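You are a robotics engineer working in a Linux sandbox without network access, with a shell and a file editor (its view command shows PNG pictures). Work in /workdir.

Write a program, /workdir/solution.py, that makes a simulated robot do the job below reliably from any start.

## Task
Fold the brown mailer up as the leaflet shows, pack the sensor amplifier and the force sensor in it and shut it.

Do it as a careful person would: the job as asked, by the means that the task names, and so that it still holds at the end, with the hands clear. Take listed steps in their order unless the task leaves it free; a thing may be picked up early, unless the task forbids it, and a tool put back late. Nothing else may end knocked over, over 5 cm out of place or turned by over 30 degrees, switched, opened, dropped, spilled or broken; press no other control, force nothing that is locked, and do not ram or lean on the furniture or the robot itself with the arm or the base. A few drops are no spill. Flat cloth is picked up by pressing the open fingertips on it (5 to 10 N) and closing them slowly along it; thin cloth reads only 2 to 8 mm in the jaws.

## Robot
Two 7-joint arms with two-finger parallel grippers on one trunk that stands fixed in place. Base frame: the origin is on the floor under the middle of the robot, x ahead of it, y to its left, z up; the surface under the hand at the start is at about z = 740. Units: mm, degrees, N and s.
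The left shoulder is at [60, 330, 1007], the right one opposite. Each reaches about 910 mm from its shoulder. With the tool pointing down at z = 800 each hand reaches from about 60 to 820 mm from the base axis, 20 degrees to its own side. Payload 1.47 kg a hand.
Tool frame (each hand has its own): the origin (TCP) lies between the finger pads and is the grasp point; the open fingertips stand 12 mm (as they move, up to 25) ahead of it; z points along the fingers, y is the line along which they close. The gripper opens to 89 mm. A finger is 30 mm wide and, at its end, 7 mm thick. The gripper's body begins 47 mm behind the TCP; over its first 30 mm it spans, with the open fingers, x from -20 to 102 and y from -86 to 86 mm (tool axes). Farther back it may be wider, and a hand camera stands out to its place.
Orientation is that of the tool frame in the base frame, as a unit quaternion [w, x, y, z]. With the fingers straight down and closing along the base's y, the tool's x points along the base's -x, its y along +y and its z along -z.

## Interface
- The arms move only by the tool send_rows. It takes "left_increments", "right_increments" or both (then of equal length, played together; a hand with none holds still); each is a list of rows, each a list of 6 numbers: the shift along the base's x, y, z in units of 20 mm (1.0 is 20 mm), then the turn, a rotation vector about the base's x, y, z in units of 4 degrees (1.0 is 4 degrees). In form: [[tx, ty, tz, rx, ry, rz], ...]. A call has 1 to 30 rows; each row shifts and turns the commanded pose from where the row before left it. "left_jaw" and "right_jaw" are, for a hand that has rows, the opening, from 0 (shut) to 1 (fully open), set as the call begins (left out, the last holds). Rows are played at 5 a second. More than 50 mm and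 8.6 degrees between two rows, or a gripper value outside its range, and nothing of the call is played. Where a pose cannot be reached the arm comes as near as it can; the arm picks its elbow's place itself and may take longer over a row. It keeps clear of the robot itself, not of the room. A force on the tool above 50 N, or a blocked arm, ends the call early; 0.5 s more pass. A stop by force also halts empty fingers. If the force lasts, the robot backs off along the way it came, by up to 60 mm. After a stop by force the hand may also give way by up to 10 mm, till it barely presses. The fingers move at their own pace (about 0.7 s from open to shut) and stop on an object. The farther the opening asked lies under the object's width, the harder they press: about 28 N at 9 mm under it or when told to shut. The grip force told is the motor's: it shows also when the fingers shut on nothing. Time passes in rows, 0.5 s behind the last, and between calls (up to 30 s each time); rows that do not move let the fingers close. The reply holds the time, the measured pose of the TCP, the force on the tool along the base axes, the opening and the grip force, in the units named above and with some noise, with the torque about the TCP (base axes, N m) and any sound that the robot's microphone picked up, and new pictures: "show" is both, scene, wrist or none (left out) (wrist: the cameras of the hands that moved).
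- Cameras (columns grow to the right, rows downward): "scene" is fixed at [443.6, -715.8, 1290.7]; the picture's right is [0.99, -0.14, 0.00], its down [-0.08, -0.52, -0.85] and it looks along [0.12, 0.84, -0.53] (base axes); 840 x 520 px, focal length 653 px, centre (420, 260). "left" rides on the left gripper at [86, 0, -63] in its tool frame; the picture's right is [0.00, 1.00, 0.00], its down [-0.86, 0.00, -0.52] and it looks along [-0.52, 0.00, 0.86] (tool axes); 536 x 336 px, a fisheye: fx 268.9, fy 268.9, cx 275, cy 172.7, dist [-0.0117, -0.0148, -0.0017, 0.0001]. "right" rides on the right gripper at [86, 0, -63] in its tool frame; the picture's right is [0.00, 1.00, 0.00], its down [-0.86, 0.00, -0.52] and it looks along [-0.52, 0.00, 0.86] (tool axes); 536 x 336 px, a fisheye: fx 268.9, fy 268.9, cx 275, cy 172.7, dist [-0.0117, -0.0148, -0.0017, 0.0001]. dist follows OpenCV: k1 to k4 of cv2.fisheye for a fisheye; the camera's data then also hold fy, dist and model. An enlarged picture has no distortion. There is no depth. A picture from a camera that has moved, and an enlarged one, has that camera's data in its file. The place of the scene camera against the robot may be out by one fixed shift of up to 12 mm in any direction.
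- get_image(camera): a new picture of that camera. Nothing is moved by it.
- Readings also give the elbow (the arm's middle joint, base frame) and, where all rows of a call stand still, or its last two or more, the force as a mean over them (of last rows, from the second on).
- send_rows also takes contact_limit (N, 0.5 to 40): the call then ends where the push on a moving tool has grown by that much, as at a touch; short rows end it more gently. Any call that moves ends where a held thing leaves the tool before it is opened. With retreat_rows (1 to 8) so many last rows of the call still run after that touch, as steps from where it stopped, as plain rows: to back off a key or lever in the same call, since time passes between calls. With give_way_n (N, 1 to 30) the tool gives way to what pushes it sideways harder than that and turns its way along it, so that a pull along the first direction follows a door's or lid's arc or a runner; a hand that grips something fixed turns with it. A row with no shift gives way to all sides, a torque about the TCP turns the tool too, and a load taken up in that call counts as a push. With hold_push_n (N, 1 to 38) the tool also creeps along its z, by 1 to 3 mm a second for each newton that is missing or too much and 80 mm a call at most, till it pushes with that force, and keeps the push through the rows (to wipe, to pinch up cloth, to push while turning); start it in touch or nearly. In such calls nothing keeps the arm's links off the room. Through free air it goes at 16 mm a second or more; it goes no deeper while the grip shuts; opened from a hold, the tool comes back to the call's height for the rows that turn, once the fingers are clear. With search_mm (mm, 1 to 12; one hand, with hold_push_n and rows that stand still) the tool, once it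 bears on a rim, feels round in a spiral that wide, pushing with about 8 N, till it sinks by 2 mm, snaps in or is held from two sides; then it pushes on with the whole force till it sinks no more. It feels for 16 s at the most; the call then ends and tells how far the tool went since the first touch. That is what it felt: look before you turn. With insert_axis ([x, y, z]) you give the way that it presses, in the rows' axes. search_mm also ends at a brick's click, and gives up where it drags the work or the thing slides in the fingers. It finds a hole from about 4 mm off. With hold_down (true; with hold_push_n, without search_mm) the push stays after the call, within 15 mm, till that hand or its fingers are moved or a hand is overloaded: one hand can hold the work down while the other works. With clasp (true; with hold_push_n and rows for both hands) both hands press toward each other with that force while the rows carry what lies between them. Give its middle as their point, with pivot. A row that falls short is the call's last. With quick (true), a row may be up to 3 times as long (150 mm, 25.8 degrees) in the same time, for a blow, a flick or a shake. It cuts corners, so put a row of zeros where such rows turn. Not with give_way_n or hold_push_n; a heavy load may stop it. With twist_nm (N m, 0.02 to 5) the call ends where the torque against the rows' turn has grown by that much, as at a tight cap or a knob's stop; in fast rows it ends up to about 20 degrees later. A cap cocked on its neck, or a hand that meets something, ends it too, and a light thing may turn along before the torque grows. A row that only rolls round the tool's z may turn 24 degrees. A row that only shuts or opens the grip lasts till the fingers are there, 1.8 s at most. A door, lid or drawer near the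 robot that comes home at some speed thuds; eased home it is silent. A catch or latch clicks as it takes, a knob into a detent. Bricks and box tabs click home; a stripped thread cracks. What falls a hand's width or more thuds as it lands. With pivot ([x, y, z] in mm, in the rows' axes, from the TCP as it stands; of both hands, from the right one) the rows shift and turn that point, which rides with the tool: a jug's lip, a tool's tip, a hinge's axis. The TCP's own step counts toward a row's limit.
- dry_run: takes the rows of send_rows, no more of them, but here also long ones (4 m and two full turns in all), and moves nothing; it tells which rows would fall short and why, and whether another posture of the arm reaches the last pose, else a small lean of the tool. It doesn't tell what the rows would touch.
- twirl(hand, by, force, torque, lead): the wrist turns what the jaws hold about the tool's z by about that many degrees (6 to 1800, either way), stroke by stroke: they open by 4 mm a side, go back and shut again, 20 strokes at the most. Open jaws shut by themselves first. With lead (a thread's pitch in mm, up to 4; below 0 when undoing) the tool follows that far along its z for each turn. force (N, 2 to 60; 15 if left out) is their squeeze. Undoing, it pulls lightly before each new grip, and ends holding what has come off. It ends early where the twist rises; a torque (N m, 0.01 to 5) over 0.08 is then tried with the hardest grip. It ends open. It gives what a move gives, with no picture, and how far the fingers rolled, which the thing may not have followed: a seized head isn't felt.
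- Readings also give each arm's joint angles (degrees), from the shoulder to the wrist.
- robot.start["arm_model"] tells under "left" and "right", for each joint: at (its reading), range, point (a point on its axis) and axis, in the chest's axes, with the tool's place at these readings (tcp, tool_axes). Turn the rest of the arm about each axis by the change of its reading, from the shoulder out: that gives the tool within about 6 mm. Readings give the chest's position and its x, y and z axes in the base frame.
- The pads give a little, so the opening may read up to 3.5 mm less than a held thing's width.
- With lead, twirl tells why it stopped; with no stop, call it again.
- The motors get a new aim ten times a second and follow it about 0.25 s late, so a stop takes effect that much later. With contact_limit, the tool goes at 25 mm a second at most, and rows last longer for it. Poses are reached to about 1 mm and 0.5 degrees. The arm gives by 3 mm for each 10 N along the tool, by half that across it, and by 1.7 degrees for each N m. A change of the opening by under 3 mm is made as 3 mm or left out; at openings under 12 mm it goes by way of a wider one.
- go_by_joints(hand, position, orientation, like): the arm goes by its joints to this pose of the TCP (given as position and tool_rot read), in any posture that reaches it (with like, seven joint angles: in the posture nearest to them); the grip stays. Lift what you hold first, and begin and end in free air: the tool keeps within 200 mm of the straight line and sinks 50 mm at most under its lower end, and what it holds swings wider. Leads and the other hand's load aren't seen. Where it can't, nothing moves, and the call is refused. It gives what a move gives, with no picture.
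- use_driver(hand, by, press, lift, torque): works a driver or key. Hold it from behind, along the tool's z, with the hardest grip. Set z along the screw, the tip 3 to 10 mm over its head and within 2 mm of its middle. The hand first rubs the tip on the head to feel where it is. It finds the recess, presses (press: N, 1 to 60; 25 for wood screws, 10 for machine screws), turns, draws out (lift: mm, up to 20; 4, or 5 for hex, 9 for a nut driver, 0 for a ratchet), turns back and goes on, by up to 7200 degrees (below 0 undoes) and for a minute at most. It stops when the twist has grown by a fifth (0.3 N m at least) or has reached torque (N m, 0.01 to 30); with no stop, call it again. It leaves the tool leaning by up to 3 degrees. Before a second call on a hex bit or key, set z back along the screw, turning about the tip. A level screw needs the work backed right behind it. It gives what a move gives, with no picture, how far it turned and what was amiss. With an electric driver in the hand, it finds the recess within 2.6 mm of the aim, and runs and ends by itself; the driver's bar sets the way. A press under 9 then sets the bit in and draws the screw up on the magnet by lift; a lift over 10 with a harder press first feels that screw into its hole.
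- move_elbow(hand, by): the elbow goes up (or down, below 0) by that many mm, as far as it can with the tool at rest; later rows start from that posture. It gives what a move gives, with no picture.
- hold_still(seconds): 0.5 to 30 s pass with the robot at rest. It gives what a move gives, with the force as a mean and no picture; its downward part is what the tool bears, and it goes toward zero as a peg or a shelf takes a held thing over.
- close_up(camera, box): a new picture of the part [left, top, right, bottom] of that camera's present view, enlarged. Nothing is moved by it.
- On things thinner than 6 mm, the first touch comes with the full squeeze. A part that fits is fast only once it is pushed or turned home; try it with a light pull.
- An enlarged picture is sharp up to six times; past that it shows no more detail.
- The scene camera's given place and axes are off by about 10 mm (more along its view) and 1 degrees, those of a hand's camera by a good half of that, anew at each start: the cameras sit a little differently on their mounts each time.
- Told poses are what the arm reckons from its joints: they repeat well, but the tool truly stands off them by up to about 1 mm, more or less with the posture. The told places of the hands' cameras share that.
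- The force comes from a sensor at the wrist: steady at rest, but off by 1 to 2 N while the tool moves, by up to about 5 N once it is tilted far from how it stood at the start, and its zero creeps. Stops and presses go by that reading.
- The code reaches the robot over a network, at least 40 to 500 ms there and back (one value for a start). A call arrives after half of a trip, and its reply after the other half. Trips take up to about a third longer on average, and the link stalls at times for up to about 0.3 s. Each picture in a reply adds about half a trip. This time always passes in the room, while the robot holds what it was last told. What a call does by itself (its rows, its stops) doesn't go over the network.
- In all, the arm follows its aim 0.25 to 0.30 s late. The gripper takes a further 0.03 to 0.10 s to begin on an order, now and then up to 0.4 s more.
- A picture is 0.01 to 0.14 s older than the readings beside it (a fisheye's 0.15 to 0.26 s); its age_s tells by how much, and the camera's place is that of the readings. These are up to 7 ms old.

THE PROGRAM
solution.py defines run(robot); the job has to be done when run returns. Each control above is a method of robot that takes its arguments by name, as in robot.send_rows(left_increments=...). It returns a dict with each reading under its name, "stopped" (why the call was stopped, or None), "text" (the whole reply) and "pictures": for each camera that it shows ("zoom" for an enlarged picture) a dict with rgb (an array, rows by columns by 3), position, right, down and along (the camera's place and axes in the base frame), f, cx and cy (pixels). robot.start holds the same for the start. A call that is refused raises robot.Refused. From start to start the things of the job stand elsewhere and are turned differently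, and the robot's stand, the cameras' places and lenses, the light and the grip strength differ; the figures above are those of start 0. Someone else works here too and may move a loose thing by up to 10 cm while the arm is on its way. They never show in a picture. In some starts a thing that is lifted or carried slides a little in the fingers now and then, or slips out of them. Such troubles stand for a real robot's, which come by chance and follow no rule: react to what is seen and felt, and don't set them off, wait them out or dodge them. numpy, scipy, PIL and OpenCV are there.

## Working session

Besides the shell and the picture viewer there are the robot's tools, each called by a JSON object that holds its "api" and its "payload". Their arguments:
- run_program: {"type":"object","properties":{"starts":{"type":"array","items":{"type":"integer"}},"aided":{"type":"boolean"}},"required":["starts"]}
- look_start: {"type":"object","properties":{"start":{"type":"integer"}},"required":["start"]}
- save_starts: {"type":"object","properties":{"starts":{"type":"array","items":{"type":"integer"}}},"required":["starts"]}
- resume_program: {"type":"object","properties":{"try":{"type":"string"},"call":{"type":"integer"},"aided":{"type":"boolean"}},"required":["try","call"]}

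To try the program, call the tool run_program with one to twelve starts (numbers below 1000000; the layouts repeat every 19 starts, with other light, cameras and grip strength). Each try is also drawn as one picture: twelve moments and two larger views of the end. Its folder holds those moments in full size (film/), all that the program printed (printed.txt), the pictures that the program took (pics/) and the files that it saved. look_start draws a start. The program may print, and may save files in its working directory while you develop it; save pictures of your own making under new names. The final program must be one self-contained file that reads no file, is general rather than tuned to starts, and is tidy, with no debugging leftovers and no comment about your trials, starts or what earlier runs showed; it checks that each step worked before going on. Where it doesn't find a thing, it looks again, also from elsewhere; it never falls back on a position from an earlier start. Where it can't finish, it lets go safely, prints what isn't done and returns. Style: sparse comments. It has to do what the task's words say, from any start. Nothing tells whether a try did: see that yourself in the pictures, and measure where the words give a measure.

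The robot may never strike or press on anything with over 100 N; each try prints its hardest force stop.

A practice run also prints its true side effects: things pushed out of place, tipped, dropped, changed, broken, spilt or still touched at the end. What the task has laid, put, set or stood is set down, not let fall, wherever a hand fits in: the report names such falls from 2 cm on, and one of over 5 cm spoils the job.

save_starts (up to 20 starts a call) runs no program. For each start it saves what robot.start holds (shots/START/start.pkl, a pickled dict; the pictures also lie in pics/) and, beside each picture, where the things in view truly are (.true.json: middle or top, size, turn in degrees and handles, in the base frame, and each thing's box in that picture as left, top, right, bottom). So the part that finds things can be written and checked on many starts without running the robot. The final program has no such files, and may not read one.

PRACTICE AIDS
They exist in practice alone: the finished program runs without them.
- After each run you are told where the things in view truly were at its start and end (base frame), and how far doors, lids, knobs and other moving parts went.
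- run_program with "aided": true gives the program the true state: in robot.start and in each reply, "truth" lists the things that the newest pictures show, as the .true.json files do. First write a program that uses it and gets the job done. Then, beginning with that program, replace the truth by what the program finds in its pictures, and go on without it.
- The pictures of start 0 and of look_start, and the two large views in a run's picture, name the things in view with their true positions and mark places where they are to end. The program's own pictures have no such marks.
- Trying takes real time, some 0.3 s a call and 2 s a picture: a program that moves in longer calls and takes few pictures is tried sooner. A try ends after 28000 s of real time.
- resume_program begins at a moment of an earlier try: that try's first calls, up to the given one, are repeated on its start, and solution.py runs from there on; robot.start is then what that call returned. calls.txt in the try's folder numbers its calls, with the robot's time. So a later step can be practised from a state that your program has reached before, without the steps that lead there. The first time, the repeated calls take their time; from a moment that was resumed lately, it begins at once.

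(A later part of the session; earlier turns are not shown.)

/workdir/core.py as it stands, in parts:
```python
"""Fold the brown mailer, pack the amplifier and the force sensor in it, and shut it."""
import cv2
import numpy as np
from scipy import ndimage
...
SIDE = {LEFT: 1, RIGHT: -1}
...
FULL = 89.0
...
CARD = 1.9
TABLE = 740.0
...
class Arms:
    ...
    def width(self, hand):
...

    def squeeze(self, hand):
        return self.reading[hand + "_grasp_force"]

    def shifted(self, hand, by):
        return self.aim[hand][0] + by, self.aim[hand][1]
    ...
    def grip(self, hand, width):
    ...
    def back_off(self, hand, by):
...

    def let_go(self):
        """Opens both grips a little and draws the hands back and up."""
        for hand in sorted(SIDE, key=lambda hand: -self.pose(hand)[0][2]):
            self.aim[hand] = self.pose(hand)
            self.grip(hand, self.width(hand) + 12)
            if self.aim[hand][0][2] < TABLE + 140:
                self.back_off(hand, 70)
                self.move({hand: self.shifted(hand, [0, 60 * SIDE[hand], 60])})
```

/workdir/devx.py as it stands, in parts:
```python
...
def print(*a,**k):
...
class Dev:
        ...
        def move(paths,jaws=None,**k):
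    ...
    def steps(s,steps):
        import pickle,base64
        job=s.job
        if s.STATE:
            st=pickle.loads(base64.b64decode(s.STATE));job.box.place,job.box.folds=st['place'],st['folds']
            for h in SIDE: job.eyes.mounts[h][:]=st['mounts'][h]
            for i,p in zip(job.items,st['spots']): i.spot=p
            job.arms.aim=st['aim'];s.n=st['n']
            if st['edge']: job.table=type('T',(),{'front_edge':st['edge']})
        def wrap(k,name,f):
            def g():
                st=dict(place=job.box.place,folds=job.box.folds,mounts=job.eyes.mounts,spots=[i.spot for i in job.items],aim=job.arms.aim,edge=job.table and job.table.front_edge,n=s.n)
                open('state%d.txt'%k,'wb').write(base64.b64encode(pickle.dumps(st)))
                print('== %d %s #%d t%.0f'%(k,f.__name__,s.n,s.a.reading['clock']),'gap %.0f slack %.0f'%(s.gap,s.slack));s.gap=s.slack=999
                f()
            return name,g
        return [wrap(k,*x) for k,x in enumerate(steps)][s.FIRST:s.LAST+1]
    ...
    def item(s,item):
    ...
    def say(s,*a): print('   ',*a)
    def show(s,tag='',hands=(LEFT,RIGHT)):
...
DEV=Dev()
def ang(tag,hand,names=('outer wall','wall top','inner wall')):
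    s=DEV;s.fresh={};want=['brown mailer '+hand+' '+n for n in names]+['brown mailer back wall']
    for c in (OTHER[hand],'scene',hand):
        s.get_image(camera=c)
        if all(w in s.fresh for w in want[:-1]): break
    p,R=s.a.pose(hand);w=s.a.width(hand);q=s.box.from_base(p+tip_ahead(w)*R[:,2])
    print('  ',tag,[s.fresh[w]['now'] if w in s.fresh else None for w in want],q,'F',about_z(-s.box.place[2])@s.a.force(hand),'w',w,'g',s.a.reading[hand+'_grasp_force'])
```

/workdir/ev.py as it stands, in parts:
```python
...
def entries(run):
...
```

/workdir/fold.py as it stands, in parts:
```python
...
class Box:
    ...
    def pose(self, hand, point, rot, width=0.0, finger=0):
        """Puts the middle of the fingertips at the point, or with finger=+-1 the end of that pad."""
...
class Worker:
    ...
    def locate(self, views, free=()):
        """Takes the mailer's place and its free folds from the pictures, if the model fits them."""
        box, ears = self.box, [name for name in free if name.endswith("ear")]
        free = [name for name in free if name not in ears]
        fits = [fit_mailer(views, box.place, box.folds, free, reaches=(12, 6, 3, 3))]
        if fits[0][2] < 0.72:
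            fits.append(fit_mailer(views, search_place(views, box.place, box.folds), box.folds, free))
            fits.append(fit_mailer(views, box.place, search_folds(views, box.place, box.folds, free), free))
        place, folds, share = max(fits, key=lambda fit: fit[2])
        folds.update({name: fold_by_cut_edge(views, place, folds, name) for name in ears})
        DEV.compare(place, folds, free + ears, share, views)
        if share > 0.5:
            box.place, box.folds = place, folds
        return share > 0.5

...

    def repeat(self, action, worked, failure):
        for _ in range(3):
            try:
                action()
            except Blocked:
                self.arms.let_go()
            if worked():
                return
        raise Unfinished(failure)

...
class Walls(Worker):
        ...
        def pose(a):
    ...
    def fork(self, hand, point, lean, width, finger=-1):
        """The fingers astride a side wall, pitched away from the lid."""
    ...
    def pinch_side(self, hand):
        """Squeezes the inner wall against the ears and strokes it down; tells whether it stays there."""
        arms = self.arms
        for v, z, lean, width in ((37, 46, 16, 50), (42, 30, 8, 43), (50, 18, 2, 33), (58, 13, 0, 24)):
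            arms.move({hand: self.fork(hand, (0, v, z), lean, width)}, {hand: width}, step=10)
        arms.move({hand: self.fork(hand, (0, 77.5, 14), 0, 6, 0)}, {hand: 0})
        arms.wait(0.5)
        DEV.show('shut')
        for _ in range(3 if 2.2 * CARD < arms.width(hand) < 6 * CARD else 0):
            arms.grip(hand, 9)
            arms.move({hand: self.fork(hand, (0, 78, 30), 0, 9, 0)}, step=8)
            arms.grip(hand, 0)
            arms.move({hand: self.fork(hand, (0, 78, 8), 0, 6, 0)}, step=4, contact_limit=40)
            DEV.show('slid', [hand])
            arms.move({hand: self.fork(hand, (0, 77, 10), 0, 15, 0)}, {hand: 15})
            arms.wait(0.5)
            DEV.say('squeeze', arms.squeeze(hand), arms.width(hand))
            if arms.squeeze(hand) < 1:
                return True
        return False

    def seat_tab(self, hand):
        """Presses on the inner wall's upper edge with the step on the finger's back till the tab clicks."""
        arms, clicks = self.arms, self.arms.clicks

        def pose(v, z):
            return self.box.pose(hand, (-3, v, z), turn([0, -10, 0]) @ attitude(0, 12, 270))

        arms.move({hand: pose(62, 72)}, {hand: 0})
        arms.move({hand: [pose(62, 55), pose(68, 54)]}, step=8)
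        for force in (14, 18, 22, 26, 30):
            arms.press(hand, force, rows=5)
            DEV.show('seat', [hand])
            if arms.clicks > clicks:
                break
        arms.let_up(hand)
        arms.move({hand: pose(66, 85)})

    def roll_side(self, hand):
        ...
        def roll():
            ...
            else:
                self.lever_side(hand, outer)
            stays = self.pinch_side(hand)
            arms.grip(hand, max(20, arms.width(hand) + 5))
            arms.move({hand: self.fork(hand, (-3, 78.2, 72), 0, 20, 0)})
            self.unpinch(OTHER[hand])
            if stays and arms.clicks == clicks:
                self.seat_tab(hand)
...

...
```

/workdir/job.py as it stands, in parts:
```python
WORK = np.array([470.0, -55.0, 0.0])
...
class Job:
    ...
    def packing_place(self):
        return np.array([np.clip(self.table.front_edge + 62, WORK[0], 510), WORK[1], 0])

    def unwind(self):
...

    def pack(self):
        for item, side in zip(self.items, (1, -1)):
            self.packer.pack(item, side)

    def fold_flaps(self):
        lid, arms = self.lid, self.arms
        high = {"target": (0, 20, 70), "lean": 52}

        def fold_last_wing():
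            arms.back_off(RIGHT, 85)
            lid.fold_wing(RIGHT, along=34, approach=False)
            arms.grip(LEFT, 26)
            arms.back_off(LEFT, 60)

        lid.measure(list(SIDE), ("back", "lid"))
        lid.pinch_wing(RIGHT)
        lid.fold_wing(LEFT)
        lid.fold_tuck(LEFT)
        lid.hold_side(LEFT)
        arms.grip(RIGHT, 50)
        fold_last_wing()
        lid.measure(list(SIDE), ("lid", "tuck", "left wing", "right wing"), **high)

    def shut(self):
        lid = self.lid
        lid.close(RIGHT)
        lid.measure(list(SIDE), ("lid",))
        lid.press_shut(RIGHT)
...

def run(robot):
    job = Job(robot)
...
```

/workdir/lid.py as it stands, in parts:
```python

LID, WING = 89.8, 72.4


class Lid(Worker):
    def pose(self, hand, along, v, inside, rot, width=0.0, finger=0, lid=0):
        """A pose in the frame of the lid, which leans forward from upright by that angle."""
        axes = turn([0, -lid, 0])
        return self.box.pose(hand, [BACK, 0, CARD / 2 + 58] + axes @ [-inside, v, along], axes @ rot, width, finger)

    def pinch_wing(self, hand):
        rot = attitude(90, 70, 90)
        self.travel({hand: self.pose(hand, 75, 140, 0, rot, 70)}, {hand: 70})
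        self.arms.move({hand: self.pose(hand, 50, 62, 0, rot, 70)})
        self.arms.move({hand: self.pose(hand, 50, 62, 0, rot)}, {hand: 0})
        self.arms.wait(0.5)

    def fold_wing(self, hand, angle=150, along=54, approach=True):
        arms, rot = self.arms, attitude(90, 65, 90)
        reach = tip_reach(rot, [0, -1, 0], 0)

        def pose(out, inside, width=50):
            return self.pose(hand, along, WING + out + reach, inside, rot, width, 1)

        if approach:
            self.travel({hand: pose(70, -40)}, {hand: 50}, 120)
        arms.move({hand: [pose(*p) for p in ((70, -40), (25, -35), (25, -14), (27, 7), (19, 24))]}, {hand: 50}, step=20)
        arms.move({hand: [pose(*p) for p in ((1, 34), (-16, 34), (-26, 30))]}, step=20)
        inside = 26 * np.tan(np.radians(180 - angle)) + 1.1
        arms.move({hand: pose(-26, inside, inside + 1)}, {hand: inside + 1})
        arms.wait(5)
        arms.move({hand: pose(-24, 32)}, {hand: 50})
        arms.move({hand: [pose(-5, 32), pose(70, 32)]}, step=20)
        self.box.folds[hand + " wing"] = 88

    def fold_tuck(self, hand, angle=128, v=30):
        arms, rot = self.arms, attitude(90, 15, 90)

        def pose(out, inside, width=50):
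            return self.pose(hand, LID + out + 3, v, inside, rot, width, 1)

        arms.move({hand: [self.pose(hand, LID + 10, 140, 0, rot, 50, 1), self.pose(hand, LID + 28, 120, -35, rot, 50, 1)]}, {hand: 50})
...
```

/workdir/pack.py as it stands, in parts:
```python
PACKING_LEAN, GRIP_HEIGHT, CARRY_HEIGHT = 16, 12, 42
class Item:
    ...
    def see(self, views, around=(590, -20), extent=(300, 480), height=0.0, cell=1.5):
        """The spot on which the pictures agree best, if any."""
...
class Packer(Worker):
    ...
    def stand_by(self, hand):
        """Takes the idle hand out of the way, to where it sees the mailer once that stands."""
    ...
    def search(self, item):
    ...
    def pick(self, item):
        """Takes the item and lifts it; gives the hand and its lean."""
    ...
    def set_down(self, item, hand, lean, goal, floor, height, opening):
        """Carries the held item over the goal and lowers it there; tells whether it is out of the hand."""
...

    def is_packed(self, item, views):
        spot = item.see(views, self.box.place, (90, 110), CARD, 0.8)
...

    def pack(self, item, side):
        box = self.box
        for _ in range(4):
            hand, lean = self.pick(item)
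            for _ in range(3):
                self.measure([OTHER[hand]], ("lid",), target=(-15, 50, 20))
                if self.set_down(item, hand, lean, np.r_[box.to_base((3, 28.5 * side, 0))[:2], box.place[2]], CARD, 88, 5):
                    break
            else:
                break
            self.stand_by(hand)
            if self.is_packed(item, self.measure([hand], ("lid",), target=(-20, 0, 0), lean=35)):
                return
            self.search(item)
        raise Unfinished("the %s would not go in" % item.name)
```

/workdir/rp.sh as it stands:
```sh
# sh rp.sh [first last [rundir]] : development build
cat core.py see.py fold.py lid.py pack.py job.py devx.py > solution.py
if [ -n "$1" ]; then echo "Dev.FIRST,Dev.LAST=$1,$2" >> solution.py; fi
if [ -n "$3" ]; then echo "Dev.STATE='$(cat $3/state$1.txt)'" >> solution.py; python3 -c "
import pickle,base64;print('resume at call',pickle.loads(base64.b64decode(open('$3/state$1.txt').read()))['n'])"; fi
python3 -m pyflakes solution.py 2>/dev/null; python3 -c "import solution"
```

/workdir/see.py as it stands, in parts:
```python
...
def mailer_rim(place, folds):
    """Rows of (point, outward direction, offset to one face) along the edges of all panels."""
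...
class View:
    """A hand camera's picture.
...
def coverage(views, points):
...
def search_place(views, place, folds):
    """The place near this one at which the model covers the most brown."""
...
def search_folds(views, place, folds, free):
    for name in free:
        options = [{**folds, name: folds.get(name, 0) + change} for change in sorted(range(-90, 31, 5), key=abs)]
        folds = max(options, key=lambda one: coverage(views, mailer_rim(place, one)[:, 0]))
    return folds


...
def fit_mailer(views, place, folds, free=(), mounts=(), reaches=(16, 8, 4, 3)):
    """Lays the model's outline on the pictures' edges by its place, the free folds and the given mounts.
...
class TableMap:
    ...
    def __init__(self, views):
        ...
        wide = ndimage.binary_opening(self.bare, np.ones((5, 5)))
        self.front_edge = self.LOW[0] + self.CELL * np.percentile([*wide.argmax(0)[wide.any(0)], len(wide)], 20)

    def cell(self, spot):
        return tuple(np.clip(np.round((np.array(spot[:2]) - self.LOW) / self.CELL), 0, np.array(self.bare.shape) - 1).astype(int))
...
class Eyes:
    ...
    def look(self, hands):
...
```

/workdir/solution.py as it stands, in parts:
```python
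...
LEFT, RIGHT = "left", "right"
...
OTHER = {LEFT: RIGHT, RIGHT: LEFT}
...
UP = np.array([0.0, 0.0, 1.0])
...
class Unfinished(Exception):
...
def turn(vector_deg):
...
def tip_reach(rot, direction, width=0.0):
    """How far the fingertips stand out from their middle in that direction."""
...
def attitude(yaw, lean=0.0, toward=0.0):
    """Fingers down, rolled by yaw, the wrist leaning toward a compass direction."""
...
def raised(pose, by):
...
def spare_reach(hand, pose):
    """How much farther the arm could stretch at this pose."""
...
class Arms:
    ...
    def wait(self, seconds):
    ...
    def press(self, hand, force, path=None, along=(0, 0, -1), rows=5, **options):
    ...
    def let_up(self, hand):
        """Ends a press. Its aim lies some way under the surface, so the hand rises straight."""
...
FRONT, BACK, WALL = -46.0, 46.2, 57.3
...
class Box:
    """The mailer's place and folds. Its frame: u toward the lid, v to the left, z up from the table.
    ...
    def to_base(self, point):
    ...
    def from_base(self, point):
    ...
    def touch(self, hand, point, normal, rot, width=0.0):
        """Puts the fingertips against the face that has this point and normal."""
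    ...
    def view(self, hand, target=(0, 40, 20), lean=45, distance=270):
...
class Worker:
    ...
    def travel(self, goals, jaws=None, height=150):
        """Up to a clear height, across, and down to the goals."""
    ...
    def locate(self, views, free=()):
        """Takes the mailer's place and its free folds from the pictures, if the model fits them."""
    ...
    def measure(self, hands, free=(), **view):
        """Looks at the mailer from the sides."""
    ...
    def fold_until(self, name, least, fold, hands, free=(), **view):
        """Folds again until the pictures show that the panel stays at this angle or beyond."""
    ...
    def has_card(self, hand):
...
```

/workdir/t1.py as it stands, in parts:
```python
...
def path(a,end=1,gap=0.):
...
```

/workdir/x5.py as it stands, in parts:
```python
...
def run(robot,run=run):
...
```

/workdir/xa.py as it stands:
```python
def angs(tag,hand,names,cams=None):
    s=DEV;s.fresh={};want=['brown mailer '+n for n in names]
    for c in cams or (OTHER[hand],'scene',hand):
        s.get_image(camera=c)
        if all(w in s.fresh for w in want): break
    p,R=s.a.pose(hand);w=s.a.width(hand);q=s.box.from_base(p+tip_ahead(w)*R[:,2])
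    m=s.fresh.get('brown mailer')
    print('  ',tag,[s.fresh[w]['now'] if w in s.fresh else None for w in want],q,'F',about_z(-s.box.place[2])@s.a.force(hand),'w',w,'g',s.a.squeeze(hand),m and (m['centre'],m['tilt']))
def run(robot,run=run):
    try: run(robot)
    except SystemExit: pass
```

```bash
cd /workdir && mkdir -p old/c8 && cp core.py see.py fold.py lid.py pack.py job.py devx.py old/c8/ && python3 - <<'EOF'
import re
def sub(f,a,b):
    s=open(f).read(); assert s.count(a)==1,(f,a,s.count(a)); open(f,'w').write(s.replace(a,b))
s=open('core.py').read()
i=s.index('    def let_go(self):')
s=s[:i]+'''    def let_go(self):
        """Sets down what the hands carry, opens them and draws them back and up."""
        for hand in sorted(SIDE, key=lambda hand: -self.pose(hand)[0][2]):
            position, rot = self.aim[hand] = self.pose(hand)
            wide = self.width(hand) > 30
            with suppress(Blocked):
                if wide and self.reading[hand + "_grasp_force"] > 10:
                    self.move({hand: (np.r_[position[:2], TABLE + 20], rot)}, step=5, contact_limit=4)
                self.grip(hand, FULL if wide else self.width(hand) + 12)
            with suppress(Blocked):
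                if self.aim[hand][0][2] < TABLE + 140:
                    self.back_off(hand, 70)
                    self.move({hand: self.shifted(hand, [0, 60 * SIDE[hand], 60])})

'''
s=s.replace('import cv2\n','from contextlib import suppress\n\nimport cv2\n')
s=s.replace('''    def squeeze(self, hand):
        return self.reading[hand + "_grasp_force"]

''','')
open('core.py','w').write(s)
sub('xa.py',"s.a.squeeze(hand)","s.a.reading[hand+'_grasp_force']")

sub('see.py','''len(wide)], 20)
''','''len(wide)], 20)
        self.right_edge = self.LOW[1] + self.CELL * np.percentile([*wide.argmax(1)[wide.any(1)], 0], 35)
''')
s=open('fold.py').read()
i=s.index("        DEV.show('shut')");j=s.index("    def seat_tab")
s=s[:i]+'''        if not 2.2 * CARD < arms.width(hand) < 6 * CARD:
            return False
        arms.grip(hand, 9)
        arms.move({hand: self.fork(hand, (0, 78, 34), 0, 9, 0)}, step=8)
        arms.grip(hand, 0)
        arms.move({hand: self.fork(hand, (0, 78, 18), 0, 6, 0)}, step=4, contact_limit=40)
        DEV.show('slid', [hand])
        return True

'''+s[j:]
s=s.replace('strokes it down; tells whether it stays there.','strokes it down; tells whether the jaws had it.')
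s=s.replace('''            stays = self.pinch_side(hand)
''','''            pinched = self.pinch_side(hand)
''').replace('if stays and arms','if pinched and arms')
s=s.replace('''    def repeat(self, action, worked, failure):
        for _ in range(3):''','''    def repeat(self, action, worked, failure, tries=3):
        for _ in range(tries):''')
s=s.replace('''        if fits[0][2] < 0.72:
            fits.append(fit_mailer(views, search_place(views, box.place, box.folds), box.folds, free))
            fits.append(fit_mailer(views, box.place, search_folds(views, box.place, box.folds, free), free))
        place, folds, share = max(fits, key=lambda fit: fit[2])
''','''        if fits[0][2] < 0.72:
            fits.append(fit_mailer(views, search_place(views, box.place, box.folds), box.folds, free))
        place, folds, _ = max(fits, key=lambda fit: fit[2])
        searched = search_folds(views, place, folds, free)
        if any(abs(searched[name] - folds[name]) > 12 for name in free):
            fits.append(fit_mailer(views, place, searched, free))
            DEV.say('other folds', [(name, round(folds[name]), round(fits[-1][1][name])) for name in free], np.array([100 * fit[2] for fit in fits]))
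        place, folds, share = max(fits, key=lambda fit: fit[2])
''')
open('fold.py','w').write(s)
EOF
grep -n "def entries" -A25 ev.py | head -80; cat vt.py | head -40
```

```text
3:def entries(run):
4-    L=[json.loads(l) for l in open(run+'/log.txt')];P=pics(run)
5-    C=[l.split() for l in open(run+'/calls.txt') if l[0].isdigit()]
6-    I=[int(c[0]) for c in C if c[-1]=='get_image'];at=dict(zip(I,P))
7-    for l in L:
8-        n=l['n'];l['pics']=[at[k] for k in (n-1,n) if k in at];l['last8']=[at[k] for k in I if k<=n][-8:]
9-        l['true']=np.array(l['true'])
10-    return L
11-def calib(L,mode):
12-    l=[l for l in L if not l['folds'] and len(l['pics'])==2][-1]
13-    M={h:np.zeros(7) for h in SIDE};V=[View(p,M[p['hand']]) for p in l['last8']]
14-    pl,_,q=fit_mailer(V,np.array(l['place']),{},mounts=list(M.values()))
15-    if mode==1: M={v.picture['hand']:v.mount+v.pose_error for v in V[4:6]}
16-    return M,pl-l['true'],V
17-if __name__=='__main__':
18-  for run in sys.argv[1:]:
19-    run=glob.glob('runs/'+run)[0];L=entries(run)
20-    for mode in (0,1):
21-        M,e,V=calib(L,mode);E={h:[] for h in SIDE};A={}
22-        for l in L:
23-            A.update({k:v for k,v in l['angles'].items()})
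24-            if np.isnan(l['true'][0]) or 'back' not in l['folds'] or len(l['pics'])!=1 or 'right outer' in l['folds']: continue
25-            p=l['pics'][0];v=View(p,M[p['hand']]);f={k:x for k,x in A.items() if k in PANELS}
26-            pl,fo,q=fit_mailer([v],np.array(l['place']),f,('back','lid'),reaches=(6,3,3))
27-            E[p['hand']].append(np.r_[pl-l['true'],fo['back']-f['back']])
28-        print(run[5:],mode,'flat',e,*[(h[0],np.mean(x,0)) for h,x in E.items() if x])
import json,glob,pickle,time
exec(open('core.py').read()+open('see.py').read())
np.set_printoptions(precision=2, suppress=True, linewidth=200)
from mont import mont
def load(f):
    j=json.load(open(f[:-4]+'.json'));j={k:(np.array(v) if isinstance(v,list) else v) for k,v in j.items()}
    j['rgb']=cv2.imread(f)[...,::-1].copy();j['hand']=f[:-4].split('_')[-1];j['name']=f.split('/')[-1][:-4];return j
def pics(run,skip0=True):
    return [load(f) for f in sorted(glob.glob(run+'/pics/*.png')) if ('/000_' not in f or not skip0) and f.endswith(('left.png','right.png'))]
FIX={'front wall':(-46,0),'back wall':(46.2,0),'left outer wall':(0,80.6),'right outer wall':(0,-80.6),'lid':(104.2,0),'tuck flap':(194,0),'left wall top':(0,138.8),'right wall top':(0,-138.8),'left inner wall':(0,143.6),'right inner wall':(0,-143.6)}
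def true_place(T):
    A=[(0,0)];B=[T['brown mailer']['centre'][:2]]
    for n,p in FIX.items():
        if 'brown mailer '+n in T: A.append(p);B.append(T['brown mailer '+n]['pivot'][:2])
    A=np.array(A,float);B=np.array(B,float);x=A-A.mean(0);y=B-B.mean(0)
    a=np.degrees(np.arctan2((x[:,0]*y[:,1]-x[:,1]*y[:,0]).sum(),(x*y).sum())) if len(A)>2 else (T['brown mailer']['yaw']+180)%180-90
    return np.r_[(B-A@about_z(a)[:2,:2].T).mean(0),a]
def draw(view,rim,m=None,k=2):
    im=cv2.resize(np.clip(view.rgb[...,::-1]*210,0,255).astype('u1'),None,fx=k,fy=k,interpolation=cv2.INTER_CUBIC)
    for p in view.project(rim[:,0]): cv2.circle(im,tuple(int(x) for x in (p+.5)*k),1,(255,0,0),-1)
    if m:
        for p in m[2]: cv2.circle(im,tuple(int(x) for x in (p+.5)*k),1,(0,0,255),-1)
    return im
```

```bash
cd /workdir && cat > t13.py <<'EOF'
import sys
from ev import *
from multiprocessing import Pool
def one(run):
    L=entries(run);out=[]
    A={}
    for i,l in enumerate(L):
        A.update(l['angles'])
        if np.isnan(l['true'][0]) or not l['pics'] or not l['folds']: continue
        M={h:np.array(m) for h,m in l['mounts'].items()}
        pl,pf=np.array(l['prior'][0]),l['prior'][1]
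        tests=[]
        if 'left outer' in pf and 'left wing' not in pf and len(l['pics'])==2:
            tests=[(l['pics'],{**pf,'left wing':88},('left wing',)),(l['pics'][:1],{**pf,'left wing':88},('left wing','lid')),(l['pics'][:1],{**pf,'tuck':68},('tuck','lid')),(l['pics'],{**pf,'right wing':88},('right wing','lid'))]
        elif 'right wing' in pf and pf.get('lid',0)<50:
            tests=[(l['pics'],pf,('lid','tuck','left wing','right wing')),(l['pics'][:1],pf,('tuck','left wing')),(l['pics'],{**pf,'lid':88,'tuck':90},('lid','tuck'))]
        elif pf.get('lid',0)>50: tests=[(l['pics'],pf,('lid','tuck','left wing','right wing'))]
        for P,pf,free in tests:
            V=[View(p,M[p['hand']]) for p in P]
            f0=fit_mailer(V,pl,pf,free,reaches=(12,6,3,3))
            s=search_folds(V,f0[0],f0[1],free)
            f1=fit_mailer(V,f0[0],s,free)
            cov=[coverage(V,mailer_rim(f[0],f[1])[:,0]) for f in (f0,f1)]
            out.append('%s #%d %d '%(run[9:],l['n'],len(P))+' '.join('%s %d:%d,%d,%d/%d'%(n[:1]+n[-4:],pf.get(n,0),f0[1][n],s[n],f1[1][n],A.get(n,-1)) for n in free)+' q %.2f %.2f dcov %d'%(f0[2],f1[2],cov[1]-cov[0]))
    return out
if __name__=='__main__':
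    with Pool(4) as p:
        for o in p.map(one,['runs/049_start%d'%k for k in (0,2,5,7)]): print('\n'.join(o))
EOF
nproc; python3 t13.py
```

```text
2
start0 #371 2 lwing 88:87,2,1/0 q 0.83 0.99 dcov 2247
start0 #371 1 lwing 88:87,2,0/0 llid 1:1,1,1/0 q 0.81 1.00 dcov 1877
start0 #371 1 ttuck 68:67,-2,-1/0 llid 1:1,1,2/0 q 0.86 0.98 dcov 2514
start0 #371 2 rwing 88:87,2,2/1 llid 1:1,1,1/0 q 0.84 1.00 dcov 2304
start0 #405 2 llid 0:0,0,0/0 ttuck 68:74,74,74/73 lwing 88:88,88,89/88 rwing 88:92,92,93/88 q 1.03 1.03 dcov 1
start0 #405 1 ttuck 68:75,75,75/73 lwing 88:87,87,87/88 q 1.04 1.04 dcov 14
start0 #405 2 llid 88:83,-1,0/0 ttuck 90:89,79,74/73 q 0.71 1.03 dcov 11131
start0 #416 2 llid 88:92,92,95/0 ttuck 90:89,89,89/73 lwing 88:88,88,88/89 rwing 92:92,92,92/89 q 0.85 0.83 dcov 14
start0 #425 2 llid 90:98,98,104/0 ttuck 90:90,90,90/73 lwing 88:88,88,88/89 rwing 92:92,92,92/89 q 0.84 0.84 dcov 9
start2 #359 2 lwing 88:87,2,1/0 q 0.81 1.03 dcov 2033
start2 #359 1 lwing 88:87,2,1/0 llid 1:2,2,2/0 q 0.81 1.06 dcov 1808
start2 #359 1 ttuck 68:67,-2,-1/0 llid 1:2,2,2/0 q 0.85 1.05 dcov 3105
start2 #359 2 rwing 88:87,2,2/1 llid 1:2,2,2/0 q 0.81 1.05 dcov 2512
start2 #393 2 llid 0:0,0,0/0 ttuck 68:71,71,71/72 lwing 88:84,84,83/87 rwing 88:80,95,96/87 q 1.06 1.06 dcov -1
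start2 #393 1 ttuck 68:67,72,67/72 lwing 88:88,88,88/87 q 1.17 1.19 dcov 7
start2 #393 2 llid 88:86,-3,0/0 ttuck 90:90,80,72/72 q 0.60 1.06 dcov 11439
start2 #404 2 llid 88:83,88,83/91 ttuck 90:90,75,75/72 lwing 84:83,83,83/89 rwing 80:80,80,80/89 q 0.89 0.89 dcov -2
start2 #413 2 llid 90:84,89,81/91 ttuck 90:90,90,90/72 lwing 84:83,83,83/89 rwing 80:80,80,80/89 q 0.93 0.92 dcov -113
start5 #312 2 lwing 88:87,2,1/0 q 0.81 0.98 dcov 2162
start5 #312 1 lwing 88:87,-2,0/0 llid 1:2,2,2/0 q 0.82 1.00 dcov 1621
start5 #312 1 ttuck 68:67,-2,-1/0 llid 1:2,2,2/0 q 0.88 1.00 dcov 1518
start5 #312 2 rwing 88:87,2,2/1 llid 1:2,2,2/0 q 0.83 1.00 dcov 2020
start5 #346 2 llid 0:0,0,0/0 ttuck 68:70,70,70/70 lwing 88:85,80,82/86 rwing 88:86,86,84/87 q 1.08 1.08 dcov -11
start5 #346 1 ttuck 68:65,65,66/70 lwing 88:87,87,87/86 q 1.35 1.34 dcov 5
start5 #346 2 llid 88:83,-1,0/0 ttuck 90:89,74,70/70 q 0.77 1.08 dcov 11049
start5 #357 2 llid 88:92,92,84/0 ttuck 90:89,89,89/70 lwing 85:85,85,85/89 rwing 86:86,86,86/89 q 0.84 0.88 dcov -3
start5 #366 2 llid 90:92,92,85/0 ttuck 90:90,90,90/70 lwing 85:85,85,85/89 rwing 86:86,86,86/89 q 0.85 0.87 dcov 19
start7 #347 2 lwing 88:87,2,1/0 q 0.83 1.00 dcov 2373
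start7 #347 1 lwing 88:87,2,0/0 llid 1:1,1,1/0 q 0.81 1.00 dcov 2146
start7 #347 1 ttuck 68:67,-2,-1/0 llid 1:1,1,2/0 q 0.85 1.00 dcov 2757
start7 #347 2 rwing 88:87,2,2/1 llid 1:1,1,1/0 q 0.85 1.00 dcov 2332
start7 #381 2 llid 0:0,0,0/0 ttuck 68:73,73,74/73 lwing 88:87,87,87/87 rwing 88:84,79,79/88 q 1.01 1.01 dcov 2
start7 #381 1 ttuck 68:74,74,75/73 lwing 88:87,87,87/87 q 1.01 1.01 dcov 8
start7 #381 2 llid 88:83,-1,0/0 ttuck 90:89,79,74/73 q 0.69 1.01 dcov 11646
start7 #392 2 llid 88:91,91,90/0 ttuck 90:89,89,89/73 lwing 87:87,87,87/89 rwing 84:84,84,84/89 q 0.87 0.87 dcov 11
start7 #401 2 llid 90:101,101,111/0 ttuck 90:90,90,90/73 lwing 87:87,87,87/89 rwing 84:84,84,84/89 q 0.88 0.88 dcov 15
```

```bash
cd /workdir && python3 - <<'EOF'
def sub(f,a,b):
    s=open(f).read(); assert s.count(a)==1,(f,a,s.count(a)); open(f,'w').write(s.replace(a,b))
sub('see.py','''    for name in free:
        options = [{**folds, name: folds.get(name, 0) + change} for change in sorted(range(-90, 31, 5), key=abs)]
        folds = max(options, key=lambda one: coverage(views, mailer_rim(place, one)[:, 0]))
    return folds
''','''    for name in free:
        options = {change: {**folds, name: folds.get(name, 0) + change} for change in range(-90, 31, 5)}
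        folds = options[max(options, key=lambda change: coverage(views, mailer_rim(place, options[change])[:, 0]) - 5 * abs(change))]
    return folds
''')
open('lid.py','w').write('''

LID, WING = 89.8, 72.4
HIGH_VIEW = {"target": (0, 20, 70), "lean": 52}
LOW_VIEW = {"target": (-10, 0, 55), "lean": 75, "distance": 290}


class Lid(Worker):
    def pose(self, hand, along, v, inside, rot, width=0.0, finger=0, lid=0):
        """A pose in the frame of the lid, which leans forward from upright by that angle."""
        axes = turn([0, -lid, 0])
        return self.box.pose(hand, [BACK, 0, CARD / 2 + 58] + axes @ [-inside, v, along], axes @ rot, width, finger)

    def pinch_lid(self, hand):
        """Makes sure that this hand holds the upright lid, reaching over its flat wing."""
        arms, rot = self.arms, attitude(90, 70, 90)

        def pinch():
            self.measure(list(SIDE), ("back", "lid"))
            self.travel({hand: self.pose(hand, 75, 140, 0, rot, 70)}, {hand: 70})
            arms.move({hand: self.pose(hand, 50, 62, 0, rot, 70)})
            arms.move({hand: self.pose(hand, 50, 62, 0, rot)}, {hand: 0})
            arms.wait(0.5)
            if not self.has_card(hand):
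                self.unpinch_lid(hand)

        if not self.has_card(hand):
            self.repeat(pinch, lambda: self.has_card(hand), "the lid could not be gripped")

    def unpinch_lid(self, hand):
        self.arms.grip(hand, 50)
        self.arms.back_off(hand, 85)

    def fold_wing(self, hand, along, angle=151):
        """Sweeps the wing round with one finger and squeezes it toward the lid between both."""
        arms, rot = self.arms, attitude(90, 65, 90)
        reach = tip_reach(rot, [0, -1, 0], 0)

        def pose(out, inside, width=50):
            return self.pose(hand, along, WING + out + reach, inside, rot, width, 1)

        self.travel({hand: pose(70, -40)}, {hand: 50}, 120)
        arms.move({hand: [pose(*p) for p in ((25, -35), (25, -14), (27, 7), (19, 24))]}, step=20)
        arms.move({hand: [pose(*p) for p in ((1, 34), (-16, 34), (-26, 30))]}, step=20)
        tight = 26 * np.tan(np.radians(180 - angle)) + 1.1
        arms.move({hand: pose(-26, tight, tight + 1)}, {hand: tight + 1})
        arms.wait(5)
        # A wing that snaps back loses part of its set, so it is let go slowly.
        for inside in (20, 26, 32):
            arms.move({hand: pose(-26, inside, inside + 1)}, {hand: inside + 1}, step=4)
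        arms.move({hand: pose(-24, 32)}, {hand: 50})
        arms.move({hand: pose(8, 32)}, step=4)
        arms.move({hand: pose(70, 32)})
        self.box.folds[hand + " wing"] = 88

    def fold_held_wing(self, hand):
        self.pinch_lid(OTHER[hand])
        self.fold_wing(hand, 54)

    def fold_free_wing(self, hand):
        """Folds a wing low down, while the other hand holds the far side wall."""
        arms, other, rot = self.arms, OTHER[hand], attitude(0, 35, 180)
        self.travel({other: self.box.pose(other, (-42, 78.2, 85), rot)}, {other: 26}, 120)
        arms.move({other: self.box.pose(other, (-12, 78.2, 42), rot)}, step=20)
        arms.grip(other, 0)
        if self.has_card(hand):
            self.unpinch_lid(hand)
        self.fold_wing(hand, 34)
        arms.grip(other, 26)
        arms.back_off(other, 60)

    def fold_tuck(self, hand, angle=128, v=30):
        arms, rot = self.arms, attitude(90, 15, 90)

        def pose(out, inside, width=50):
            return self.pose(hand, LID + out + 3, v, inside, rot, width, 1)

        self.pinch_lid(OTHER[hand])
        arms.move({hand: [self.pose(hand, LID + 10, 140, 0, rot, 50, 1), self.pose(hand, LID + 28, 120, -35, rot, 50, 1)]}, {hand: 50})
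        arms.move({hand: [pose(*p) for p in ((28, -35), (28, -14), (29, 7), (20, 25), (1, 33), (-16, 34), (-22, 33))]}, step=20)
        inside = 22 * np.tan(np.radians(180 - angle)) + 1.1
        arms.move({hand: pose(-22, inside, inside + 1)}, {hand: inside + 1})
        arms.wait(3)
        arms.move({hand: pose(-20, 35)}, {hand: 50})
        arms.move({hand: [pose(-5, 34), pose(40, 34), self.pose(hand, LID + 40, 140, 70, rot)]}, step=20)
        self.box.folds["tuck"] = angle - 58

    def close(self, hand, v=10):
        """Swings the lid down in the fork of the fingers, the front one bending the tuck in behind the front wall.

        Turns back, and tells so, if a wing lands on its side wall: then the lid lags and the box slides along.
        """
        arms, box = self.arms, self.box
        place, folds = box.place, dict(box.folds)

        def fork(lid, pitch, width=38, out=0):
            rot = turn([0, lid - pitch, 0]) @ attitude(90, 0, 90)
            return self.pose(hand, LID - 24.6 + out, v, -CARD / 2 - (width - 38) / 2, rot, width, -1, lid)

        above, astride = fork(0, -25, 60, 60), fork(0, -25, 60)
        first = [fork(lid, lid - 25) for lid in range(0, 41, 8)]
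        rest = [fork(*step) for step in ((50, 25), (56, 30), (62, 33), (67, 28), (71, 18), (75, 8), (79, 0), (85, 0), (90, 0))]
        self.travel({hand: above}, {hand: 60}, 200)
        arms.move({hand: astride}, step=15)
        arms.move({hand: first[0]}, {hand: 38})
        arms.move({hand: first[1:]}, step=10)
        box.folds.update({"lid": 35, "tuck": 110})
        self.locate(self.eyes.look([OTHER[hand]]), ("lid",))
        if box.folds["lid"] < 27 or np.linalg.norm((box.place - place)[:2]) > 7:
            arms.move({hand: first[-2::-1]}, step=10)
            arms.move({hand: astride}, {hand: 60})
            arms.move({hand: above}, step=15)
            box.folds = folds
            return False
        arms.move({hand: rest}, step=10)
        arms.press(hand, 6)
        DEV.show('closed')
        arms.let_up(hand)
        arms.move({hand: raised(arms.aim[hand], 30)})
        box.folds.update({"lid": 88, "tuck": 90})
        return True

    def press_shut(self, hand):
        """Holds the lid down till its crease has set."""
        self.measure(list(SIDE), ("lid",))
        goal = self.box.touch(hand, (-28, 0, 60), UP, attitude(90))
        self.travel({hand: raised(goal, 20)}, {hand: 0}, 100)
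        self.arms.move({hand: raised(goal, 6)}, step=8)
        self.arms.press(hand, 20, rows=8)
        self.arms.wait(10)
        DEV.show('pressed')
        self.arms.let_up(hand)
        self.box.folds["lid"] = 88
''')
s=open('pack.py').read()
i=s.index('    def is_packed')
s=s[:i]+'''    def pack(self, item, side):
        box = self.box

        def put_in():
            hand, lean = self.pick(item)
            for _ in range(2 if lean == PACKING_LEAN else 0):
                self.measure([OTHER[hand]], ("lid",), target=(-15, 50, 20))
                if self.set_down(item, hand, lean, np.r_[box.to_base((3, 28.5 * side, 0))[:2], box.place[2]], CARD, 88, 5):
                    break
            else:
                # Where the side flap lay, the table is bare and within easy reach.
                self.set_down(item, hand, lean, np.r_[box.to_base((0, 190 * SIDE[hand], 0))[:2], 0], 0, CARRY_HEIGHT, 20)
            self.stand_by(hand)

        def packed():
            item.spot = item.see(self.measure(list(SIDE), ("lid",), target=(-20, 0, 0), lean=35), box.place, (90, 110), CARD, 0.8)
            DEV.say('packed?', item.name, item.spot is not None and np.r_[box.from_base([*item.spot[:2], 0])[:2], item.spot[2]])
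            if item.spot is not None and np.all(np.abs(box.from_base([*item.spot[:2], 0])[:2]) < (25, 56)):
                return True
            self.search(item)
            return False

        self.repeat(put_in, packed, "the %s would not go in" % item.name, 5)
'''
open('pack.py','w').write(s)
sub('job.py','''        return np.array([np.clip(self.table.front_edge + 62, WORK[0], 510), WORK[1], 0])
''','''        """Well on the table, and near its free right side, so that the left forearm has room too."""
        return np.array([np.clip(self.table.front_edge + 62, WORK[0], 510), np.clip(self.table.right_edge + 285, -115, WORK[1]), 0])
''')
s=open('job.py').read()
i=s.index('    def pack(self):');j=s.index('def run(robot)')
s=s[:i]+'''    def pack(self):
        first, second = self.items
        self.packer.pack(first, 1)
        self.packer.pack(second, -np.sign(self.box.from_base([*first.spot[:2], 0])[1]))

    def fold_flaps(self):
        lid = self.lid
        lid.fold_until("left wing", 74, lambda: lid.fold_held_wing(LEFT), [LEFT], ("lid",), **HIGH_VIEW)
        lid.fold_until("tuck", 55, lambda: lid.fold_tuck(LEFT), [LEFT], ("lid",), **HIGH_VIEW)
        lid.fold_until("right wing", 74, lambda: lid.fold_free_wing(RIGHT), list(SIDE), ("lid",), **HIGH_VIEW)

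    def shut(self):
        lid = self.lid
        for _ in range(3):
            if lid.close(RIGHT):
                break
            lid.measure(list(SIDE), ("lid",), **HIGH_VIEW)
            for hand in SIDE:
                lid.fold_until(hand + " wing", 74, lambda: lid.fold_free_wing(hand), list(SIDE), ("lid",), **HIGH_VIEW)
        else:
            raise Unfinished("the lid's wings would not go in")
        lid.fold_until("lid", 82, lambda: lid.press_shut(RIGHT), [RIGHT], ("tuck",), **LOW_VIEW)
        if self.box.folds["tuck"] < 78:
            raise Unfinished("the tuck has stayed outside the front wall")


'''+s[j:]
open('job.py','w').write(s)
sub('devx.py',"{'front_edge':st['edge']}","dict(zip(('front_edge','right_edge'),np.r_[st['edge'],-265]))")
sub('devx.py',"edge=job.table and job.table.front_edge","edge=job.table and (job.table.front_edge,job.table.right_edge)")
EOF
sh rp.sh; python3 - <<'EOF'
import sys
sys.path.insert(0,'/workdir')
import solution as S, numpy as np
b=S.Box()
for pl in ((470,-55,0),(510,-115,0),(470,-115,0)):
    b.place=np.array(pl,float)
    p=b.view(S.RIGHT,**S.LOW_VIEW);print(p[0], p[0]-247*p[1][:,2], S.spare_reach(S.RIGHT,p), p[0]+p[1]@S.LENS)
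EOF
```

```text
[ 460.  -251.2  866. ] [ 460.  -489.7  929.9] 274.0241952014556 [ 460.  -289.8  965.4]
[ 500.  -311.2  866. ] [ 500.  -549.7  929.9] 211.27023256886577 [ 500.  -349.8  965.4]
[ 460.  -311.2  866. ] [ 460.  -549.7  929.9] 245.01686065731502 [ 460.  -349.8  965.4]
```

{"api": "run_program", "payload": {"starts": [20,3,28,30,31,32,33,34,35,36,37], "aided": true}}

```text
start 20: the program ran to its end; ended at 656 s after 379 calls; force stops 0; side effects: none; picture: runs/055_start20/film.png
truly, at the start (base frame, mm): brown mailer middle [486.0, -100.0, 741.0], turned -88.0 degrees; sensor amplifier middle [630.0, 66.0, 748.0], turned -7.0 degrees; brown mailer inside top [490.0, -100.0, 742.0], turned -88.0 degrees; force sensor middle [676.0, -336.0, 749.0], turned 129.0 degrees; holder base middle [528.0, 450.0, 806.0], turned -90.0 degrees; brown mailer right inner wall middle [491.0, -272.0, 741.0], turned to -0.0 degrees (shut 90.0, open 0.0); brown mailer right wall top middle [490.0, -242.0, 741.0], turned to -0.0 degrees (shut 90.0, open 0.0); brown mailer right front ear middle [416.0, -201.0, 741.0], turned to -0.0 degrees (shut 90.0, open 0.0); brown mailer right outer wall middle [489.0, -210.0, 741.0], turned to -0.0 degrees (shut 90.0, open 0.0); holder leaflet middle [787.0, 450.0, 873.0], turned -90.0 degrees; brown mailer right back ear middle [562.0, -196.0, 741.0], turned to 0.0 degrees (shut 90.0, open 0.0); end cap middle [573.0, 305.0, 747.0], turned -90.0 degrees; brown mailer front wall middle [411.0, -103.0, 741.0], turned to 0.0 degrees (shut 90.0, open 0.0); red bridge middle [478.0, 280.0, 745.0], turned -75.0 degrees; brown mailer right lid wing middle [638.0, -190.0, 741.0], turned to 0.0 degrees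 (shut 90.0, open 0.0); brown mailer back wall middle [561.0, -98.0, 741.0], turned to -0.0 degrees (shut 90.0, open 0.0)
truly, at the end (base frame, mm): brown mailer left wall top middle [470.0, -32.0, 799.0], turned to 94.0 degrees (shut 90.0, open 0.0); brown mailer right wall top middle [473.0, -190.0, 799.0], turned to 85.7 degrees (shut 90.0, open 0.0); brown mailer right outer wall middle [473.0, -192.0, 770.0], turned to 89.5 degrees (shut 90.0, open 0.0); brown mailer left lid wing middle [471.0, -38.0, 775.0], turned to 89.0 degrees (shut 90.0, open 0.0); brown mailer left outer wall middle [470.0, -30.0, 770.0], turned to 89.6 degrees (shut 90.0, open 0.0); brown mailer right lid wing middle [473.0, -184.0, 775.0], turned to 89.0 degrees (shut 90.0, open 0.0); brown mailer right inner wall middle [473.0, -187.0, 771.0], turned to 93.5 degrees (shut 90.0, open 0.0); brown mailer left inner wall middle [471.0, -35.0, 770.0], turned to 85.3 degrees (shut 90.0, open 0.0); brown mailer lid middle [471.0, -111.0, 797.0], turned to 91.5 degrees (shut 90.0, open 0.0); brown mailer back wall middle [517.0, -110.0, 770.0], turned to 91.2 degrees (shut 90.0, open 0.0); brown mailer front wall middle [425.0, -112.0, 769.0], turned to 89.2 degrees (shut 90.0, open 0.0); end cap middle [573.0, 250.0, 747.0], turned -90.0 degrees; red bridge middle [478.0, 280.0, 745.0], turned -75.0 degrees; end cap middle [573.0, 305.0, 747.0], turned -90.0 degrees; drive cover middle [548.0, -679.0, 749.0], turned -115.0 degrees; mailer leaflet middle [845.0, -131.0, 873.0], turned -91.0 degrees
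truly, parts that move: brown mailer right inner wall turns from 90 (shut) to 0 (open) degrees: -0 at the start, -0 to 106.4 on the way, 93.5 at the end; brown mailer right wall top turns from 90 (shut) to 0 (open) degrees: -0 at the start, -0 to 88.3 on the way, 85.7 at the end; brown mailer right front ear turns from 90 (shut) to 0 (open) degrees: -0 at the start, -6.2 to 140.6 on the way, 89.4 at the end; brown mailer right outer wall turns from 90 (shut) to 0 (open) degrees: -0 at the start, -2.7 to 90.4 on the way, 89.5 at the end; brown mailer right back ear turns from 90 (shut) to 0 (open) degrees: 0 at the start, 0 to 146.1 on the way, 89.4 at the end; brown mailer front wall turns from 90 (shut) to 0 (open) degrees: 0 at the start, -34.7 to 143.3 on the way, 89.2 at the end; brown mailer right lid wing turns from 90 (shut) to 0 (open) degrees: 0 at the start, -0.4 to 152.1 on the way, 89 at the end; brown mailer back wall turns from 90 (shut) to 0 (open) degrees: -0 at the start, -0 to 91.6 on the way, 91.2 at the end
The mailer is folded, packed and shut.

start 3: the program ran to its end; ended at 644 s after 371 calls; force stops 0; side effects: none; picture: runs/055_start3/film.png
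truly, at the start (base frame, mm): brown mailer middle [510.0, 39.0, 741.0], turned -129.0 degrees; sensor amplifier middle [723.0, 140.0, 748.0], turned -111.0 degrees; brown mailer inside top [513.0, 37.0, 742.0], turned -129.0 degrees; force sensor middle [726.0, -203.0, 749.0], turned -150.0 degrees; red bridge middle [528.0, 380.0, 745.0], turned -75.0 degrees; lobed disc middle [543.0, -694.0, 745.0], turned -70.0 degrees; brown mailer left front ear middle [514.0, 162.0, 741.0], turned to -0.0 degrees (shut 90.0, open 0.0); brass cam middle [532.0, -777.0, 751.0], turned -117.0 degrees; end cap middle [623.0, 350.0, 747.0], turned -90.0 degrees; brown mailer left inner wall middle [617.0, 174.0, 741.0], turned to -0.0 degrees (shut 90.0, open 0.0); brown mailer left wall top middle [598.0, 150.0, 741.0], turned to -0.0 degrees (shut 90.0, open 0.0); brown mailer left outer wall middle [579.0, 125.0, 741.0], turned to -0.0 degrees (shut 90.0, open 0.0); output flange middle [633.0, -700.0, 767.0], turned -90.0 degrees; end cap middle [623.0, 405.0, 747.0], turned -90.0 degrees; drive cover middle [598.0, -579.0, 749.0], turned -115.0 degrees; brown mailer front wall middle [452.0, 86.0, 741.0], turned to 0.0 degrees (shut 90.0, open 0.0)
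truly, at the end (base frame, mm): brown mailer left wall top middle [469.0, 22.0, 799.0], turned to 94.7 degrees (shut 90.0, open 0.0); brown mailer right wall top middle [471.0, -135.0, 799.0], turned to 87.6 degrees (shut 90.0, open 0.0); brown mailer right outer wall middle [471.0, -137.0, 770.0], turned to 89.5 degrees (shut 90.0, open 0.0); brown mailer right lid wing middle [471.0, -129.0, 775.0], turned to 89.0 degrees (shut 90.0, open 0.0); brown mailer right inner wall middle [470.0, -132.0, 771.0], turned to 91.7 degrees (shut 90.0, open 0.0); brown mailer left outer wall middle [469.0, 25.0, 770.0], turned to 89.6 degrees (shut 90.0, open 0.0); brown mailer left lid wing middle [470.0, 17.0, 775.0], turned to 89.0 degrees (shut 90.0, open 0.0); brown mailer left inner wall middle [469.0, 20.0, 770.0], turned to 84.5 degrees (shut 90.0, open 0.0); brown mailer lid middle [470.0, -56.0, 797.0], turned to 91.5 degrees (shut 90.0, open 0.0); brown mailer back wall middle [515.0, -56.0, 770.0], turned to 91.2 degrees (shut 90.0, open 0.0); brown mailer front wall middle [424.0, -57.0, 769.0], turned to 89.2 degrees (shut 90.0, open 0.0); red bridge middle [528.0, 380.0, 745.0], turned -75.0 degrees; end cap middle [623.0, 350.0, 747.0], turned -90.0 degrees; drive cover middle [598.0, -579.0, 749.0], turned -115.0 degrees; end cap middle [623.0, 405.0, 747.0], turned -90.0 degrees; mailer leaflet middle [919.0, 85.0, 873.0], turned -89.0 degrees
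truly, parts that move: brown mailer left front ear turns from 90 (shut) to 0 (open) degrees: -0 at the start, -4.3 to 141.6 on the way, 89.4 at the end; brown mailer left inner wall turns from 90 (shut) to 0 (open) degrees: -0 at the start, -0 to 105.7 on the way, 84.5 at the end; brown mailer left wall top turns from 90 (shut) to 0 (open) degrees: -0 at the start, -0 to 102.6 on the way, 94.7 at the end; brown mailer left outer wall turns from 90 (shut) to 0 (open) degrees: -0 at the start, -2.7 to 90.5 on the way, 89.6 at the end; brown mailer front wall turns from 90 (shut) to 0 (open) degrees: 0 at the start, -34.6 to 141.5 on the way, 89.2 at the end; brown mailer right inner wall turns from 90 (shut) to 0 (open) degrees: -0 at the start, -0 to 106.6 on the way, 91.7 at the end; brown mailer right lid wing turns from 90 (shut) to 0 (open) degrees: 0 at the start, -0.4 to 150.6 on the way, 89 at the end; brown mailer right back ear turns from 90 (shut) to 0 (open) degrees: 0 at the start, 0 to 147.2 on the way, 89.4 at the end
The mailer is folded, packed and shut.

start 28: the program ran to its end; ended at 936 s after 536 calls; force stops 0; side effects: none; picture: runs/055_start28/film.png
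truly, at the start (base frame, mm): brown mailer middle [535.0, -211.0, 741.0], turned -105.0 degrees; sensor amplifier middle [718.0, 46.0, 748.0], turned 23.0 degrees; brown mailer inside top [539.0, -213.0, 742.0], turned -105.0 degrees; force sensor middle [734.0, -313.0, 751.0], turned -38.0 degrees; brown mailer right inner wall middle [490.0, -377.0, 741.0], turned to -0.0 degrees (shut 90.0, open 0.0); brown mailer right wall top middle [498.0, -348.0, 741.0], turned to -0.0 degrees (shut 90.0, open 0.0); brown mailer right outer wall middle [506.0, -318.0, 741.0], turned to 0.0 degrees (shut 90.0, open 0.0); holder base middle [578.0, 450.0, 806.0], turned -90.0 degrees; brown mailer right front ear middle [439.0, -287.0, 741.0], turned to 0.0 degrees (shut 90.0, open 0.0); brown mailer right back ear middle [580.0, -326.0, 741.0], turned to 0.0 degrees (shut 90.0, open 0.0); brown mailer right lid wing middle [654.0, -342.0, 741.0], turned to 0.0 degrees (shut 90.0, open 0.0); red bridge middle [528.0, 280.0, 745.0], turned -75.0 degrees; brown mailer front wall middle [463.0, -192.0, 741.0], turned to 0.0 degrees (shut 90.0, open 0.0); brown mailer back wall middle [608.0, -231.0, 741.0], turned to 0.0 degrees (shut 90.0, open 0.0); drive cover middle [598.0, -679.0, 749.0], turned -115.0 degrees; end cap middle [623.0, 305.0, 747.0], turned -90.0 degrees
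truly, at the end (base frame, mm): brown mailer left wall top middle [464.0, -38.0, 799.0], turned to 93.9 degrees (shut 90.0, open 0.0); brown mailer right wall top middle [469.0, -196.0, 799.0], turned to 86.8 degrees (shut 90.0, open 0.0); brown mailer right outer wall middle [469.0, -198.0, 770.0], turned to 89.5 degrees (shut 90.0, open 0.0); brown mailer right lid wing middle [469.0, -190.0, 775.0], turned to 89.0 degrees (shut 90.0, open 0.0); brown mailer right inner wall middle [469.0, -193.0, 771.0], turned to 92.4 degrees (shut 90.0, open 0.0); brown mailer left outer wall middle [464.0, -36.0, 770.0], turned to 89.6 degrees (shut 90.0, open 0.0); brown mailer left lid wing middle [465.0, -44.0, 775.0], turned to 89.0 degrees (shut 90.0, open 0.0); brown mailer left inner wall middle [464.0, -41.0, 770.0], turned to 85.4 degrees (shut 90.0, open 0.0); brown mailer lid middle [466.0, -117.0, 797.0], turned to 91.5 degrees (shut 90.0, open 0.0); brown mailer back wall middle [512.0, -116.0, 770.0], turned to 91.2 degrees (shut 90.0, open 0.0); brown mailer front wall middle [420.0, -119.0, 769.0], turned to 89.2 degrees (shut 90.0, open 0.0); red bridge middle [528.0, 280.0, 745.0], turned -75.0 degrees; end cap middle [623.0, 250.0, 747.0], turned -90.0 degrees; end cap middle [623.0, 305.0, 747.0], turned -90.0 degrees; drive cover middle [598.0, -679.0, 749.0], turned -115.0 degrees; holder base middle [578.0, 450.0, 806.0], turned -90.0 degrees
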